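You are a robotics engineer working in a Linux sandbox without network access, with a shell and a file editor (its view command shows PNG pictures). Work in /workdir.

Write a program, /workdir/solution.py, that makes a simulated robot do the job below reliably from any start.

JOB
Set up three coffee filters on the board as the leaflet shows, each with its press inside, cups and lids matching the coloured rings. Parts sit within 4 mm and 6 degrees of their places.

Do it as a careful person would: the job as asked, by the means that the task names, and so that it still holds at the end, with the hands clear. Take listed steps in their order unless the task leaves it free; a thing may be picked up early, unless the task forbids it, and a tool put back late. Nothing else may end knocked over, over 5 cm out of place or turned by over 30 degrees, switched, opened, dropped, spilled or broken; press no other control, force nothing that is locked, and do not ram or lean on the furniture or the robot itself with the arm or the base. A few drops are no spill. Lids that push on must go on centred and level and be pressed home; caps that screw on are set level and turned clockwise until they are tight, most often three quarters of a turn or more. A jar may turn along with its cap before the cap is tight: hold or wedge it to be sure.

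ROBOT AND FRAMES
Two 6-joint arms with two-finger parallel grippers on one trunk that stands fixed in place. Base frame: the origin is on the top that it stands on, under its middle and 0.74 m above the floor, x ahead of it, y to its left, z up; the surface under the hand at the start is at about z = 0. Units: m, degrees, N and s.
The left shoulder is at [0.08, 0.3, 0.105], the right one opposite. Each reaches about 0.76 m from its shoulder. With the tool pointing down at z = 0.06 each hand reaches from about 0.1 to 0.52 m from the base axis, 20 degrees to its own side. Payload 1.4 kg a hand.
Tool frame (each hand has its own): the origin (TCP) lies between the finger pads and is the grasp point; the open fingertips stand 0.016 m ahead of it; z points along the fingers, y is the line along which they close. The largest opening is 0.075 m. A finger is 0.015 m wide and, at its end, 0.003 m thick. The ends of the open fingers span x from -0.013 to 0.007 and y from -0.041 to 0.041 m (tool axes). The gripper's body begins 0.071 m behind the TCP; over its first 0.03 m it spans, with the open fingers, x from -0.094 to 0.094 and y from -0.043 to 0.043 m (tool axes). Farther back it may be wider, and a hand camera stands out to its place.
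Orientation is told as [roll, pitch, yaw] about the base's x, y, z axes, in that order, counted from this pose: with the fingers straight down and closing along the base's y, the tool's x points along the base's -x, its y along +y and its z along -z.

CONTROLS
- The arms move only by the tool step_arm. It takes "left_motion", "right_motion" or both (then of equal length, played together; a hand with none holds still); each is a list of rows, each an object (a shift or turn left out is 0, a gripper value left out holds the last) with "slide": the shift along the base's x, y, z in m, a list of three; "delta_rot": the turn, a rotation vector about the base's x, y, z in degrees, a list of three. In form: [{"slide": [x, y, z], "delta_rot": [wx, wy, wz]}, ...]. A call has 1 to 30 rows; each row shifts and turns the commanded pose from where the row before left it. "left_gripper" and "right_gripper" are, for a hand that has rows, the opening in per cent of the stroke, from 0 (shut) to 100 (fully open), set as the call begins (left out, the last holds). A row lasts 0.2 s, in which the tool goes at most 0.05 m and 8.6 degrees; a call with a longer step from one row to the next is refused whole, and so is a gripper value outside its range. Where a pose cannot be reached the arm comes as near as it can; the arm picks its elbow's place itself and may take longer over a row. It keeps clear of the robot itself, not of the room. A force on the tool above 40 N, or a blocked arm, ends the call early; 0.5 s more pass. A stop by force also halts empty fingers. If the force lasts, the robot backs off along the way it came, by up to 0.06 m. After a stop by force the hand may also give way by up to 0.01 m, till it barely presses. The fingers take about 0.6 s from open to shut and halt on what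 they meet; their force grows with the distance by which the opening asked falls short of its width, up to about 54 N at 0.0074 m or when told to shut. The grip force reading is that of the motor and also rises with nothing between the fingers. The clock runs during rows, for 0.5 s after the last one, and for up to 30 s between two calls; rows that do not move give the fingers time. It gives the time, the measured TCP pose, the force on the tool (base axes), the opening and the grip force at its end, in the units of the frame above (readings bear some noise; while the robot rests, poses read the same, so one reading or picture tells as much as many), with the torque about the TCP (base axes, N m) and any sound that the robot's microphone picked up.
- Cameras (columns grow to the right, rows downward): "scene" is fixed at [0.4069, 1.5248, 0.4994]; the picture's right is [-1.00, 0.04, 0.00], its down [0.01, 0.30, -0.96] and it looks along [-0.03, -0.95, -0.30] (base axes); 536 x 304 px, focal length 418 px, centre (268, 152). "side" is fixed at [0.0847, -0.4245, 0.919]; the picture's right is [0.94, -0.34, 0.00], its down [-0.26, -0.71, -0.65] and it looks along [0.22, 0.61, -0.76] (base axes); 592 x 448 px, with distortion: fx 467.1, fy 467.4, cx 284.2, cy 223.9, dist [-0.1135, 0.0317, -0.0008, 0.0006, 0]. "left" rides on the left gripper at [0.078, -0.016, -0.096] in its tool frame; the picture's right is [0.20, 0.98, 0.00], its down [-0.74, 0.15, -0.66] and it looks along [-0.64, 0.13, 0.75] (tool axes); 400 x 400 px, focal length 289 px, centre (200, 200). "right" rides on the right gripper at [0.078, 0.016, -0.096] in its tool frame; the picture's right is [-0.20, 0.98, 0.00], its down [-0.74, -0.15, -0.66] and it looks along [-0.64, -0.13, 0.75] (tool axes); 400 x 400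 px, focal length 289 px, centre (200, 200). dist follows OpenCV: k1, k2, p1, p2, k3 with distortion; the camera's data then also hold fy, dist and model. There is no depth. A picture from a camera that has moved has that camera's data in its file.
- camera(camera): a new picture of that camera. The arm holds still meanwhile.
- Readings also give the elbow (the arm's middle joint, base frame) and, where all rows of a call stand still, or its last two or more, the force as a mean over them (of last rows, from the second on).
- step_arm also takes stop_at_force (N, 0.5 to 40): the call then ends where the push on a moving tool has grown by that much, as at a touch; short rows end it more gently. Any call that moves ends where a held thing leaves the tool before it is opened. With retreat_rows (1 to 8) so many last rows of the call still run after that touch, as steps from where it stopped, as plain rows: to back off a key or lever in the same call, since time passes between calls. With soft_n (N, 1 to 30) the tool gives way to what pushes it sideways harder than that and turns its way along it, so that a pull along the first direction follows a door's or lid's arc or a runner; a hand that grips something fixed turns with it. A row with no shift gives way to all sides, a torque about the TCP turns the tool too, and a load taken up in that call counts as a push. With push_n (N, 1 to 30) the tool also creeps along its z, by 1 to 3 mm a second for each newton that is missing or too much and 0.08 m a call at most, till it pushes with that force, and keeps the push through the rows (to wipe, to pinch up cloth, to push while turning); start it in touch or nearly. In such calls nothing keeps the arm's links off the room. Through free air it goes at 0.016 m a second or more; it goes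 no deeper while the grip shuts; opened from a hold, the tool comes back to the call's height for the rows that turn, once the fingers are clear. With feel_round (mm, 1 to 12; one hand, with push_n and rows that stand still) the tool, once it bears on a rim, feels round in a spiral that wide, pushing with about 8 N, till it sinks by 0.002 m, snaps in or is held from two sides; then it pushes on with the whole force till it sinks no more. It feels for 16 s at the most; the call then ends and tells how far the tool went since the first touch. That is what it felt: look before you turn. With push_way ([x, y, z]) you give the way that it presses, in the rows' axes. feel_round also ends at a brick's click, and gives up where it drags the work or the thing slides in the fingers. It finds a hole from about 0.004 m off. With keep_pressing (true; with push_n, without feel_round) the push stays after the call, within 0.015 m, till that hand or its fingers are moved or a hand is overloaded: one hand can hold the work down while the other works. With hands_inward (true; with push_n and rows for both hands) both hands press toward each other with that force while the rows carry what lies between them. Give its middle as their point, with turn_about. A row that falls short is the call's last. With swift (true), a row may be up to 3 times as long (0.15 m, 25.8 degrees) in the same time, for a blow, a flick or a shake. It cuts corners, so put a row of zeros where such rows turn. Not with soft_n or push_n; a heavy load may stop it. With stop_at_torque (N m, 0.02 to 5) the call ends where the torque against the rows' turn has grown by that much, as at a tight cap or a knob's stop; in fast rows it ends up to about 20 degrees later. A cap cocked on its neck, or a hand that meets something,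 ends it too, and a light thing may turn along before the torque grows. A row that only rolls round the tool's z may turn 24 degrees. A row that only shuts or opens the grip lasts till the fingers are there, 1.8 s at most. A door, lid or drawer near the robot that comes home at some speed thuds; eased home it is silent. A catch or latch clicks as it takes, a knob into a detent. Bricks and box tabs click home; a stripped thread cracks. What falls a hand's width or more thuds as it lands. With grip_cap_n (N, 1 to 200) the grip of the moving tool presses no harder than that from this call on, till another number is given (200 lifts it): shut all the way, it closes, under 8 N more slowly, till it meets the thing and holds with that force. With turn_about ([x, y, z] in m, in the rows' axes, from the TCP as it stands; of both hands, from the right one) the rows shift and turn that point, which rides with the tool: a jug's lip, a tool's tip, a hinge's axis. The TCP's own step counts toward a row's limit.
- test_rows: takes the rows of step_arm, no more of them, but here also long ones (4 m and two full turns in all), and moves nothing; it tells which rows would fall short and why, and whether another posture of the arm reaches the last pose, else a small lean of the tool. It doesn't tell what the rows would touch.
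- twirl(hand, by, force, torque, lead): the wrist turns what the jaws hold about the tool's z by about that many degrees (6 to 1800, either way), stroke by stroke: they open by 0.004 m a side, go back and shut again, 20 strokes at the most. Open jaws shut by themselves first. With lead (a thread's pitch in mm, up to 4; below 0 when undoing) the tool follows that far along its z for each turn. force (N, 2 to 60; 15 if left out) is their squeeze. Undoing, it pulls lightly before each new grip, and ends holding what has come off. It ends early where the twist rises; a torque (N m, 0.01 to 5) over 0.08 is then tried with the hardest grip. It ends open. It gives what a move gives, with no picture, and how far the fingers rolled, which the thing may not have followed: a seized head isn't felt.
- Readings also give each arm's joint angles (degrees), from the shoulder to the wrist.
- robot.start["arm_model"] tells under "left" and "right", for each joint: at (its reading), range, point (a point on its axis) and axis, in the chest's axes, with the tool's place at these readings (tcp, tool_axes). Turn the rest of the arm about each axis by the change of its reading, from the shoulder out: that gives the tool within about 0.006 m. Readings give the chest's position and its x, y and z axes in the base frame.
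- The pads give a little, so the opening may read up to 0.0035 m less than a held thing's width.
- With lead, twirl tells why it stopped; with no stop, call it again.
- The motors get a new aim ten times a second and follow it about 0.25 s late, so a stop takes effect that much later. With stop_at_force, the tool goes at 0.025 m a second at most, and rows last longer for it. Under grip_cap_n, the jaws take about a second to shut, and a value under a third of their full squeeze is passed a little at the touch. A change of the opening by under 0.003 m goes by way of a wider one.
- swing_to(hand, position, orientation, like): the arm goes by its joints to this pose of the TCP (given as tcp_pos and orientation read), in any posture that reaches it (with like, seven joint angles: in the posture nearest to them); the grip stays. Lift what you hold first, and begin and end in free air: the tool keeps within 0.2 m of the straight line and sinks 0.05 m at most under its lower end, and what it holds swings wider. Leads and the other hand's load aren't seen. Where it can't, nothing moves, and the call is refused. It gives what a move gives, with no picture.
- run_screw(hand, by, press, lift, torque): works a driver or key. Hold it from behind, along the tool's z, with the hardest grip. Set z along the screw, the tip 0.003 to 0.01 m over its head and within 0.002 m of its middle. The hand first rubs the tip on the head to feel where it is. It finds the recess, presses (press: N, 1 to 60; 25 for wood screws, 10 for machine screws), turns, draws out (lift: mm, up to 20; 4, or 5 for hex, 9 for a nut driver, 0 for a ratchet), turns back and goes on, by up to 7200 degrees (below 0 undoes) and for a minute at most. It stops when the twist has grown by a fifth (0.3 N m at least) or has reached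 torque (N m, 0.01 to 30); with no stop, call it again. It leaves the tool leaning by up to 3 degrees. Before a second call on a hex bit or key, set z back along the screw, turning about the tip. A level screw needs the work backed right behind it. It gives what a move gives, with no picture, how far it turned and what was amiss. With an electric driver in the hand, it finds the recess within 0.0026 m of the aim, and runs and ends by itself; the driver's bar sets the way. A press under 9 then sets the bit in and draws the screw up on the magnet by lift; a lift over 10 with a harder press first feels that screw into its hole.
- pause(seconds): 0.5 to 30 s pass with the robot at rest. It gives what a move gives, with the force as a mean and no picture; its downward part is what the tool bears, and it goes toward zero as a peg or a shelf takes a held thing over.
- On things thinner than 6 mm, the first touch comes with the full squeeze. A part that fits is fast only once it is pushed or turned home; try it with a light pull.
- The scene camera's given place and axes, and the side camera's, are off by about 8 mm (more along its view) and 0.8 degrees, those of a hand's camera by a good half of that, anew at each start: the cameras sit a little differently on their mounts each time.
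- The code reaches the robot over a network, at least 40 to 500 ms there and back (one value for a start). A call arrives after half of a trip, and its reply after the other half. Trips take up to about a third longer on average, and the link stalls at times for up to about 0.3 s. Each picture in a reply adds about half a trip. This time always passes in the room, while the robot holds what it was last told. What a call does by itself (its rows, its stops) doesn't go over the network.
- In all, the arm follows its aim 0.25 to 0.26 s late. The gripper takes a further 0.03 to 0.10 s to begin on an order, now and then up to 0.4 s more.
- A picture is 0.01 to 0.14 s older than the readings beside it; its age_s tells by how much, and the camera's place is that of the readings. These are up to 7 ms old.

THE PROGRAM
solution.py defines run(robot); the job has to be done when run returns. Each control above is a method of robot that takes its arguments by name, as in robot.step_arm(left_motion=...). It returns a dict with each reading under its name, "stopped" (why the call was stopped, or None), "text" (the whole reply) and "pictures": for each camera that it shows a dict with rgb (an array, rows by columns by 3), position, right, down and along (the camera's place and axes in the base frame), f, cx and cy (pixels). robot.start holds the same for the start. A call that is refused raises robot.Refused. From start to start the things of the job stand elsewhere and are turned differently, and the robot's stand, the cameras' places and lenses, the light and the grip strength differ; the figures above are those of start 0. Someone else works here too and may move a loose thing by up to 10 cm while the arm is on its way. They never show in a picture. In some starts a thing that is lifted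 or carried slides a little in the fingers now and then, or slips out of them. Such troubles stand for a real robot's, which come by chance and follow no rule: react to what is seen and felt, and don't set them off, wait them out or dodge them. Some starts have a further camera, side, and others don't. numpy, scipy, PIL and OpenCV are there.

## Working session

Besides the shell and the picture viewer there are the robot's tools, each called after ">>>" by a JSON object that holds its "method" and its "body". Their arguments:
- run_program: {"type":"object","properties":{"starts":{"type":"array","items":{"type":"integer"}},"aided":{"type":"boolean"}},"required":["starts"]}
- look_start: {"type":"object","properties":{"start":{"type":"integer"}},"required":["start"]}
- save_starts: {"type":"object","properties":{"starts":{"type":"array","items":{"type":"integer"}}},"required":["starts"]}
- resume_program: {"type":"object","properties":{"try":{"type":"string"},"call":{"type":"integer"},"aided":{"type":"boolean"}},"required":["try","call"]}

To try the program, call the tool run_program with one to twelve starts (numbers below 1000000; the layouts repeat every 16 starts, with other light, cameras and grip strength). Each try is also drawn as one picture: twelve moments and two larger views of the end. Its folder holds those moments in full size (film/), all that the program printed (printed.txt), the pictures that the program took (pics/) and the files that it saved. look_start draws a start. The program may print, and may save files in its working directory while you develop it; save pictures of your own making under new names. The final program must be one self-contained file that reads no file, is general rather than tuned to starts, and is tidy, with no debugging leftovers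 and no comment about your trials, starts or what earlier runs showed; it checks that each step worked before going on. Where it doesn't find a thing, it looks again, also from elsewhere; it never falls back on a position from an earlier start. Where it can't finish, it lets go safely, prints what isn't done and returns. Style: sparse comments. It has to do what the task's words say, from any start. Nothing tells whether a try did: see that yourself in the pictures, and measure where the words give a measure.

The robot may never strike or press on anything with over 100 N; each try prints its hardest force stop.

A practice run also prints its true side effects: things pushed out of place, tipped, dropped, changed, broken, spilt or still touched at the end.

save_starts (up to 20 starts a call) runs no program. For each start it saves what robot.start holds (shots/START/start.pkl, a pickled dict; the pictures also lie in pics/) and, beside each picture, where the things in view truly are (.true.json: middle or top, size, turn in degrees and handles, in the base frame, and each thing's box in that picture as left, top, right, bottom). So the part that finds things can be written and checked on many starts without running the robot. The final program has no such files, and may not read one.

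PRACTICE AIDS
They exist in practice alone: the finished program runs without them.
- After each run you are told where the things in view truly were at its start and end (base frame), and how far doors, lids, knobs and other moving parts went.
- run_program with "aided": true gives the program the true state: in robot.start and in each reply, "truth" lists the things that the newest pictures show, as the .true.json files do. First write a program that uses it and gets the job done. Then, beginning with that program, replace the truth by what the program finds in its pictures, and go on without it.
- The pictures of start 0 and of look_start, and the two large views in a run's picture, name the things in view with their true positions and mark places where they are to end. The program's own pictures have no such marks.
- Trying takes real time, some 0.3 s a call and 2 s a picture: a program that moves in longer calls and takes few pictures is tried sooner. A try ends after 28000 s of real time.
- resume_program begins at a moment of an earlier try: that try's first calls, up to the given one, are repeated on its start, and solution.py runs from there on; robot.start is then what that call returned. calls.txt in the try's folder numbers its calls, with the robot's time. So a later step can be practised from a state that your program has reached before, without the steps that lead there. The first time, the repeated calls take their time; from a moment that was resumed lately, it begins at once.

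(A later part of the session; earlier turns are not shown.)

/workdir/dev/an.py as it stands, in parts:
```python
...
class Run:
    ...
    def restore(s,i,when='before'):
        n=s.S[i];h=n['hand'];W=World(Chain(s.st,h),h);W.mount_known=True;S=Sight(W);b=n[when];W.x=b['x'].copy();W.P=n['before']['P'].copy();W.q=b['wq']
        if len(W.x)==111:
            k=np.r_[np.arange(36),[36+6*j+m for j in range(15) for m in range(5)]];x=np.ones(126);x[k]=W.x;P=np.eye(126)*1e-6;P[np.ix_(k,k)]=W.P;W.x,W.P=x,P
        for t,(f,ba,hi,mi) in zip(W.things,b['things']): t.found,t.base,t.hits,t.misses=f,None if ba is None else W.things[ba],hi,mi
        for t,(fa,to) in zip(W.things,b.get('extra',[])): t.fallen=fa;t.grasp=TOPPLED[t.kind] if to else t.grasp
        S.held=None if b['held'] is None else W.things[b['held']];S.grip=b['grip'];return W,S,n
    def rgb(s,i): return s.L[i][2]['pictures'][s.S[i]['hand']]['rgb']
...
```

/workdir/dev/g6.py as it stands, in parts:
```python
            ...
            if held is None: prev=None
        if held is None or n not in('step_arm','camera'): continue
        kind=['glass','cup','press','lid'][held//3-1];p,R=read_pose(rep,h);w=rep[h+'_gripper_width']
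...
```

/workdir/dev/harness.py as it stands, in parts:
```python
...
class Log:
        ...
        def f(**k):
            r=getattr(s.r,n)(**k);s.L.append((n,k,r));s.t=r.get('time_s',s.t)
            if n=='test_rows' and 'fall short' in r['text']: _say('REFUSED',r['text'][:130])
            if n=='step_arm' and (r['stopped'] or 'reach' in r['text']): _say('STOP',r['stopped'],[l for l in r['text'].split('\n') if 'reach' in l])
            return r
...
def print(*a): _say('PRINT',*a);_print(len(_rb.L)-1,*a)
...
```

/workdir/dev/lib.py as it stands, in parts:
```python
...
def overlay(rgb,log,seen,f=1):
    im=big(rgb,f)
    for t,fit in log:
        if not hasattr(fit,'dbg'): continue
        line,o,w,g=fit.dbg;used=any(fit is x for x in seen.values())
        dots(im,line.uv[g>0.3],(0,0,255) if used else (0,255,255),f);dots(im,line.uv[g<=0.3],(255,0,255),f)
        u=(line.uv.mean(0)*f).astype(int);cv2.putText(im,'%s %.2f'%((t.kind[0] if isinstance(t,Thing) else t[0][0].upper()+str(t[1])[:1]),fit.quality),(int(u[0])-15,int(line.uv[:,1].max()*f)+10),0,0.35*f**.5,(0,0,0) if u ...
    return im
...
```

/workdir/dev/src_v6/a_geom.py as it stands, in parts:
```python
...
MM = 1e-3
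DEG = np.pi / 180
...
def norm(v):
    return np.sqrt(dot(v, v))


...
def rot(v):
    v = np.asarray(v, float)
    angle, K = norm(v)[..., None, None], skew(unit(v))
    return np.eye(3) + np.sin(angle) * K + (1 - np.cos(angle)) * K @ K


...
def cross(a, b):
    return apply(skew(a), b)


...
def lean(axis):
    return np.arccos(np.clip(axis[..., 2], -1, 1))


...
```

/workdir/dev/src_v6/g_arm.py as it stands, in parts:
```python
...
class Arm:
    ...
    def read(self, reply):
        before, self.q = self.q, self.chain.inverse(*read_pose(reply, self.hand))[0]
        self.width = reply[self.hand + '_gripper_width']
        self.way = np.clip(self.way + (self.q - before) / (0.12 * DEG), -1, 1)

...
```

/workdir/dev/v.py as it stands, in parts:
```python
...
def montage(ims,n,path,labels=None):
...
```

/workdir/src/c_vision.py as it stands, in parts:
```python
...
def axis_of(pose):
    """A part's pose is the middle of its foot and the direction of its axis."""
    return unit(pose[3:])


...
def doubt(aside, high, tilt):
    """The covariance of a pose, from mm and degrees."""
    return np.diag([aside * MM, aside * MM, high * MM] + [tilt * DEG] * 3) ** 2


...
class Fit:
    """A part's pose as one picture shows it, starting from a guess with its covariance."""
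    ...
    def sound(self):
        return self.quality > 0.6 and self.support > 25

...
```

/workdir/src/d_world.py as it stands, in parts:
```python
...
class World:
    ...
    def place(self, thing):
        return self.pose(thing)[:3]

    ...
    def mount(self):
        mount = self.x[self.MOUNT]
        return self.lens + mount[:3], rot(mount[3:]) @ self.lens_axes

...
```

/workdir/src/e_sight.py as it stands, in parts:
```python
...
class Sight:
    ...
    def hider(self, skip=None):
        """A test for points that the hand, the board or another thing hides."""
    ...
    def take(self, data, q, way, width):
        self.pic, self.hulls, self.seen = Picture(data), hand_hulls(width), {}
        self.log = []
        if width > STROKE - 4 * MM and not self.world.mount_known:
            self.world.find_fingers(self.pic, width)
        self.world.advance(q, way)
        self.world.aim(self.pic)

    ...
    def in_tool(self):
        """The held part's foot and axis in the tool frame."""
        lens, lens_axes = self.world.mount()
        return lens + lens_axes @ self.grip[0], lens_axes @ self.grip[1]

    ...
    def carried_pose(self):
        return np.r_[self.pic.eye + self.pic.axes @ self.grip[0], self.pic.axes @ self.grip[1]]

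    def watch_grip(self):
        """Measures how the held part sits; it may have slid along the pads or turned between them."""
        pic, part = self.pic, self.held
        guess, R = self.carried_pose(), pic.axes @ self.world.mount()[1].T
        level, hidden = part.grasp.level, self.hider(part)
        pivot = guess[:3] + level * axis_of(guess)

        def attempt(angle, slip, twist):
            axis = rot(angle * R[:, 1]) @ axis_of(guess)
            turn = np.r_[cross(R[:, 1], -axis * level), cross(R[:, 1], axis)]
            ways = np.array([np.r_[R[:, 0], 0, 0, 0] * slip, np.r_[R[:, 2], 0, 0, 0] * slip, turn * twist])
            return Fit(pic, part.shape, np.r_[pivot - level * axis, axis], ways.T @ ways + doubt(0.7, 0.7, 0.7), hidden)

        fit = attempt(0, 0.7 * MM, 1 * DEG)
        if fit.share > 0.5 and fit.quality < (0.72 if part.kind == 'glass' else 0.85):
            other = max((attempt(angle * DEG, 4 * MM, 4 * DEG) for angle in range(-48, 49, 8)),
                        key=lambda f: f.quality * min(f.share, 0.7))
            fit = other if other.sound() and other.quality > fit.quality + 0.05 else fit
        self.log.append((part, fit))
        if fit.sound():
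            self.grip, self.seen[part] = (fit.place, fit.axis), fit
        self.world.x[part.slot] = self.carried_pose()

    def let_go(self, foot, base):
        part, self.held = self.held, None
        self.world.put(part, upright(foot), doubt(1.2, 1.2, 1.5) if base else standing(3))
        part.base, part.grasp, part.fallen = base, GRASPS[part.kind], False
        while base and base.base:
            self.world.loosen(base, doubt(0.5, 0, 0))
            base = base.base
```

```bash
cd /workdir && sed -i "s/if held is None or n not in('step_arm','camera'): continue/if held is None or n!='step_arm': continue/" dev/g6.py && python dev/g6.py 01 021 022_start3 2>&1 | cut -c1-300
```

```text
015_start20 ['199:cup OUT', '241:cup OUT']
015_start28 ['127:cup dx-2 dz-1 tilt1>9 w54.9>54.7 r30', '130:cup dx-1 dz-0 tilt10>1 w54.7>54.7 r10']
015_start31 ['119:cup dx-4 dz4 tilt1>28 w55.8>55.2 r30', '130:cup dx-1 dz0 tilt27>10 w55.2>55.2 r30', '131:cup dx-1 dz0 tilt10>1 w55.2>55.2 r19']
017_start35 ['121:cup dx5 dz-7 tilt0>1 w55.2>55.2 r30']
017_start44 ['127:cup dx2 dz-0 tilt8>0 w54.9>54.9 r20']
017_start46 ['113:cup dx1 dz-3 tilt0>17 w55.1>55.0 r29', '116:cup dx1 dz3 tilt17>1 w55.0>55.0 r30']
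018_start47 ['123:cup dx-2 dz6 tilt1>23 w55.4>55.1 r30', '127:cup dx-2 dz1 tilt25>10 w55.1>55.1 r30', '128:cup dx-2 dz-1 tilt10>2 w55.1>55.1 r20']
018_start51 ['48:glass dx-5 dz-8 tilt2>3 w56.7>55.8 r14']
021_start56 ['126:cup OUT']
022_start3 ['93:glass dx1 dz24 tilt1>13 w56.0>57.5 r30', '99:glass dx6 dz-4 tilt9>1 w57.4>57.8 r9', '107:glass dx5 dz-7 tilt10>18 w57.4>57.2 r7', '117:glass dx3 dz1 tilt12>47 w57.2>57.2 r15', '119:glass dx1 dz-9 tilt47>56 w57.2>57.2 r7']
```

```bash
cd /workdir && cat > /tmp/e.py <<'E'
exec(open('/workdir/dev/ed.py').read())
s=open('src/e_sight.py').read()
i,j=s.index('    def watch_grip('),s.index('    def let_go(')
s=s[:i]+'''    def watch_grip(self):
        """Measures how the held part sits; it may have slid along the pads or turned between them."""
        pic, part = self.pic, self.held
        guess, R = self.carried_pose(), pic.axes @ self.world.mount()[1].T
        pivot, hidden = self.pinch(), self.hider(part)

        def attempt(angle, shift, slip, twist):
            turned = rot(angle * R[:, 1])
            lever, axis = turned @ (guess[:3] - pivot - shift * axis_of(guess)), turned @ axis_of(guess)
            turn = np.r_[cross(R[:, 1], lever), cross(R[:, 1], axis)]
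            ways = np.array([np.r_[R[:, 0], 0, 0, 0] * slip, np.r_[R[:, 2], 0, 0, 0] * slip, turn * twist])
            return Fit(pic, part.shape, np.r_[pivot + lever, axis], ways.T @ ways + doubt(0.7, 0.7, 0.7), hidden)

        fit = attempt(0, 0, 0.7 * MM, 1 * DEG)
        for enough, shifts in ((0.72 if part.kind == 'glass' else 0.85, [0]), (0.65, [-20, -10, 10, 20])):
            if fit.share > 0.5 and fit.quality < enough:
                other = max((attempt(angle * DEG, shift * MM, 4 * MM, 4 * DEG) for angle in range(-48, 49, 8) for shift in shifts),
                            key=lambda f: f.quality * min(f.share, 0.7))
                fit = other if other.sound() and other.quality > fit.quality + 0.05 else fit
        self.log.append((part, fit))
        if fit.sound():
            self.grip, self.seen[part] = (fit.place, fit.axis), fit
        self.world.x[part.slot] = self.carried_pose()

    def pinch(self):
        """Where the pads hold the part."""
        lens, lens_axes = self.world.mount()
        return self.pic.eye + self.pic.axes @ ((self.held.grasp.point - lens) @ lens_axes)

'''+s[j:]
open('src/e_sight.py','w').write(s)
E
python /tmp/e.py && cat > dev/w1.py <<'E'
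exec(open('/workdir/dev/an.py').read())
r=Run(sys.argv[1]);I=eval(sys.argv[2]);g=None;ims=[]
for i in I:
    W,S,n=r.restore(i)
    if S.held is None: continue
    if g is not None: S.grip=g
    t0=time.time();S.take(r.L[i][2]['pictures'][n['hand']],n['q'],n['way'],n['width']);S.watch_grip();g=S.grip;f=S.log[-1][1]
    print(i,'q%.2f s%.2f'%(f.quality,f.share),S.in_tool()[0]*1000,'lean %.0f'%(lean(W.axis(S.held))/DEG),'%.1fs'%(time.time()-t0),[t['tilt'] for t in r.L[i][2]['truth'] if S.held.kind in t['name'] and norm(np.array(t['centre'])-W.place(S.held))<0.06]);ims.append(overlay(r.rgb(i),S.log,S.seen,1))
montage(ims,4,'view/a.png',I)
E
python dev/w1.py 022_start9 "[i for i in sorted(r.S) if 38<i<70]"; python dev/w1.py 022_start3 "[91,95,97,106,108,118,120,134]"; grep -hE "hover|down" runs/01[78]*/notes.txt runs/021*/notes.txt | grep -c True;  grep -E "hover|down" runs/01[78]*/notes.txt runs/021*/notes.txt | grep False
```

```text
43 q0.74 s0.80 [32.4 -0.4 84.2] lean 1 2.3s [1]
45 q0.76 s0.80 [34.7 -0.2 83.1] lean 0 0.1s [0]
54 q0.74 s0.80 [32.7 -0.1 83.8] lean 1 0.1s [1]
56 q0.77 s0.79 [35.  -0.1 82.6] lean 1 0.1s [0]
65 q0.77 s0.80 [34.5 -0.1 82.8] lean 2 0.1s [2]
67 q0.78 s0.80 [35.  -0.1 82.5] lean 0 0.1s [0]
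91 q0.73 s0.88 [19.8  0.3 53.2] lean 3 0.1s [1]
95 q0.77 s0.93 [15.6  0.2 78.9] lean 13 2.3s [13]
97 q0.77 s0.79 [19.9  0.  77.5] lean 12 0.1s [13]
106 q0.76 s0.94 [42.7  0.7 64.5] lean 11 0.5s [10]
108 q0.80 s0.91 [55.   0.4 50.4] lean 21 0.5s [18]
118 q0.75 s0.87 [66.4  0.2 24.6] lean 51 0.5s [47]
120 q0.61 s0.93 [68.9  0.5  9.8] lean 60 2.4s [56]
134 q0.64 s0.93 [69.   0.6  3.4] lean 66 2.4s [62]
1135
runs/017_start32/notes.txt:208 t342 down press [0.2, 0.1, -0.1] False 0.0
runs/017_start32/notes.txt:237 t388 down press [-0.1, 0.6, -0.3] False 0.4
runs/017_start32/notes.txt:265 t431 down press [0.6, 0.0, -0.6] False 0.2
runs/017_start33/notes.txt:212 t357 down press [-0.1, 0.2, 0.6] False 0.2
runs/017_start33/notes.txt:243 t402 down press [0.1, -0.2, -0.1] False 0.1
runs/017_start33/notes.txt:266 t441 down press [0.2, 0.2, 0.5] False 0.2
runs/017_start35/notes.txt:203 t356 down press [0.0, 0.2, 0.9] False 0.2
runs/017_start35/notes.txt:231 t400 down press [0.6, 0.0, -0.1] False 0.2
runs/017_start35/notes.txt:257 t445 down press [-0.2, 0.1, -0.1] False 0.2
runs/017_start36/notes.txt:262 t432 down press [-0.1, -0.1, -0.4] False 0.2
runs/017_start36/notes.txt:289 t476 down press [0.9, -0.6, -0.2] False 0.2
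runs/017_start36/notes.txt:316 t519 down press [0.1, -0.0, -0.4] False 0.1
runs/017_start37/notes.txt:219 t402 down press [0.2, -0.2, 0.1] False 0.2
runs/017_start37/notes.txt:247 t448 down press [0.6, 0.4, -0.1] False 0.1
runs/017_start37/notes.txt:280 t501 down press [-1.2, -0.8, 0.1] False 0.3
runs/017_start38/notes.txt:234 t404 down press [0.4, 0.5, -0.4] False 0.1
runs/017_start38/notes.txt:261 t446 down press [0.0, 0.3, -0.1] False 0.1
runs/017_start38/notes.txt:288 t492 down press [-0.1, 0.2, -0.3] False 0.2
runs/017_start39/notes.txt:218 t367 down press [0.5, -1.1, 0.2] False 0.3
runs/017_start39/notes.txt:254 t419 down press [0.1, -0.5, -0.2] False 0.2
runs/017_start39/notes.txt:278 t458 down press [0.0, -0.6, -0.3] False 0.1
runs/017_start42/notes.txt:221 t443 down press [0.1, 1.4, -0.2] False 0.5
runs/017_start42/notes.txt:248 t494 down press [0.7, 0.8, -0.1] False 0.2
runs/017_start42/notes.txt:303 t598 down press [-0.1, -0.0, 0.8] False 0.1
runs/017_start43/notes.txt:207 t354 down press [-0.0, -0.8, -0.2] False 0.1
runs/017_start43/notes.txt:236 t398 down press [-0.5, 0.2, -0.2] False 0.1
runs/017_start43/notes.txt:262 t441 down press [0.1, 1.0, -0.3] False 0.3
runs/017_start44/notes.txt:262 t470 down press [0.9, 0.5, -0.5] False 0.1
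runs/017_start44/notes.txt:287 t515 down press [0.0, 0.1, -0.0] False 0.3
runs/017_start44/notes.txt:310 t558 down press [-0.0, -0.1, -0.5] False 0.1
runs/017_start46/notes.txt:227 t418 down press [-1.0, -0.1, 0.4] False 0.2
runs/017_start46/notes.txt:255 t466 down press [0.4, -0.9, -0.5] False 0.1
runs/017_start46/notes.txt:284 t516 down press [-0.4, 0.3, 0.3] False 0.2
runs/018_start45/notes.txt:207 t431 down press [-0.1, 0.7, -0.4] False 0.6
runs/018_start45/notes.txt:234 t483 down press [0.0, 0.6, -0.6] False 0.1
runs/018_start45/notes.txt:267 t542 down press [-1.1, -0.2, 0.9] False 0.2
runs/018_start47/notes.txt:237 t524 down press [-0.0, -0.5, -0.3] False 0.1
runs/018_start47/notes.txt:263 t578 down press [1.1, -0.0, -0.3] False 0.2
runs/018_start47/notes.txt:286 t627 down press [-0.7, -0.3, -0.1] False 0.2
runs/018_start48/notes.txt:210 t428 down press [-0.4, 0.1, -0.4] False 0.1
runs/018_start48/notes.txt:235 t481 down press [-0.1, 0.2, -0.1] False 0.2
runs/018_start48/notes.txt:267 t540 down press [0.3, 0.2, 0.5] False 0.1
runs/018_start49/notes.txt:229 t409 down press [-0.6, 0.7, -0.3] False 0.2
runs/018_start49/notes.txt:253 t452 down press [-0.7, -0.3, -0.3] False 0.3
runs/018_start49/notes.txt:278 t497 down press [1.0, 0.4, 0.5] False 0.3
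runs/018_start50/notes.txt:197 t366 down press [1.0, 0.3, -0.4] False 0.3
runs/018_start50/notes.txt:226 t416 down press [0.1, -1.1, -0.2] False 0.1
runs/018_start50/notes.txt:249 t460 down press [-0.7, 0.1, -0.3] False 0.1
runs/018_start51/notes.txt:209 t468 down press [0.1, -0.2, 0.2] False 0.1
runs/018_start51/notes.txt:235 t521 down press [-0.1, -0.9, -0.3] False 0.4
runs/018_start51/notes.txt:260 t572 down press [0.4, 0.4, -0.0] False 0.3
runs/018_start52/notes.txt:258 t460 down press [0.2, -0.9, 0.2] False 0.2
runs/018_start52/notes.txt:288 t510 down press [0.5, 0.4, -0.1] False 0.1
runs/018_start52/notes.txt:312 t555 down press [0.1, -1.1, -0.1] False 0.4
runs/018_start53/notes.txt:257 t481 down press [-0.1, -0.0, -0.2] False 0.0
runs/018_start53/notes.txt:282 t528 down press [0.1, 0.9, -0.2] False 0.1
runs/018_start53/notes.txt:313 t580 down press [1.3, 1.2, -0.2] False 0.4
runs/018_start54/notes.txt:227 t524 down press [0.4, 0.0, -0.1] False 0.1
runs/018_start54/notes.txt:249 t574 down press [-0.8, 0.3, -0.2] False 0.2
runs/018_start54/notes.txt:279 t634 down press [-1.8, 0.1, 0.1] False 0.3
runs/018_start55/notes.txt:231 t404 down press [0.2, -0.0, -0.5] False 0.3
runs/018_start55/notes.txt:258 t448 down press [-0.5, -0.6, -0.1] False 0.2
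runs/018_start55/notes.txt:284 t490 down press [-0.4, -0.2, -0.0] False 0.0
runs/018_start56/notes.txt:224 t389 down press [-0.7, 0.3, 0.5] False 0.1
runs/018_start56/notes.txt:248 t430 down press [-0.8, 0.3, 0.6] False 0.1
runs/018_start56/notes.txt:275 t475 down press [-0.2, 0.5, -0.2] False 0.1
runs/018_start57/notes.txt:235 t489 down press [0.2, 0.3, -0.3] False 0.5
runs/018_start57/notes.txt:268 t550 down press [-0.1, 0.8, -0.3] False 0.2
runs/018_start57/notes.txt:297 t604 down press [-0.4, 0.9, 0.1] False 0.4
runs/021_start20/notes.txt:242 t426 down press [0.1, 0.2, -0.4] False 0.2
runs/021_start20/notes.txt:268 t470 down press [0.4, -0.3, -0.2] False 0.1
runs/021_start20/notes.txt:293 t514 down press [-0.7, -0.7, -0.3] False 0.3
runs/021_start28/notes.txt:251 t400 down press [-0.9, 0.5, -0.5] False 0.5
runs/021_start28/notes.txt:282 t444 down press [-0.5, -0.2, -0.4] False 0.3
runs/021_start28/notes.txt:309 t485 down press [-0.9, -0.0, -0.4] False 0.2
runs/021_start31/notes.txt:214 t365 down press [1.0, -0.5, -0.5] False 0.1
runs/021_start31/notes.txt:242 t408 down press [-0.8, -0.3, -0.3] False 0.0
runs/021_start31/notes.txt:270 t455 down press [-0.3, 0.4, 0.3] False 0.1
runs/021_start44/notes.txt:254 t449 down press [-0.3, 0.3, -0.4] False 0.0
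runs/021_start44/notes.txt:278 t493 down press [-0.1, -0.9, -0.5] False 0.2
runs/021_start44/notes.txt:301 t535 down press [-0.4, -0.4, 0.3] False 0.1
runs/021_start46/notes.txt:190 t355 down press [0.1, -0.1, -0.5] False 0.1
runs/021_start46/notes.txt:217 t404 down press [0.2, -0.6, -0.4] False 0.2
runs/021_start46/notes.txt:243 t450 down press [0.2, -0.8, -0.0] False 0.3
runs/021_start47/notes.txt:210 t442 down press [0.5, 0.3, 0.4] False 0.3
runs/021_start47/notes.txt:234 t491 down press [0.5, 0.0, -0.4] False 0.3
runs/021_start47/notes.txt:264 t549 down press [-0.1, 0.1, -0.4] False 0.3
runs/021_start50/notes.txt:209 t370 down press [0.1, -0.2, -0.2] False 0.1
runs/021_start50/notes.txt:235 t412 down press [0.9, -0.8, -0.3] False 0.2
runs/021_start50/notes.txt:266 t460 down press [0.2, -0.5, -0.1] False 0.4
runs/021_start56/notes.txt:69 t122 hover glass [-0.1, 0.2, -4.4] False
runs/021_start56/notes.txt:261 t419 down press [-0.3, -0.0, -0.7] False 0.1
runs/021_start56/notes.txt:292 t463 down press [0.1, -0.3, -0.5] False 0.3
runs/021_start56/notes.txt:318 t504 down press [0.0, -0.8, -0.6] False 0.3
```

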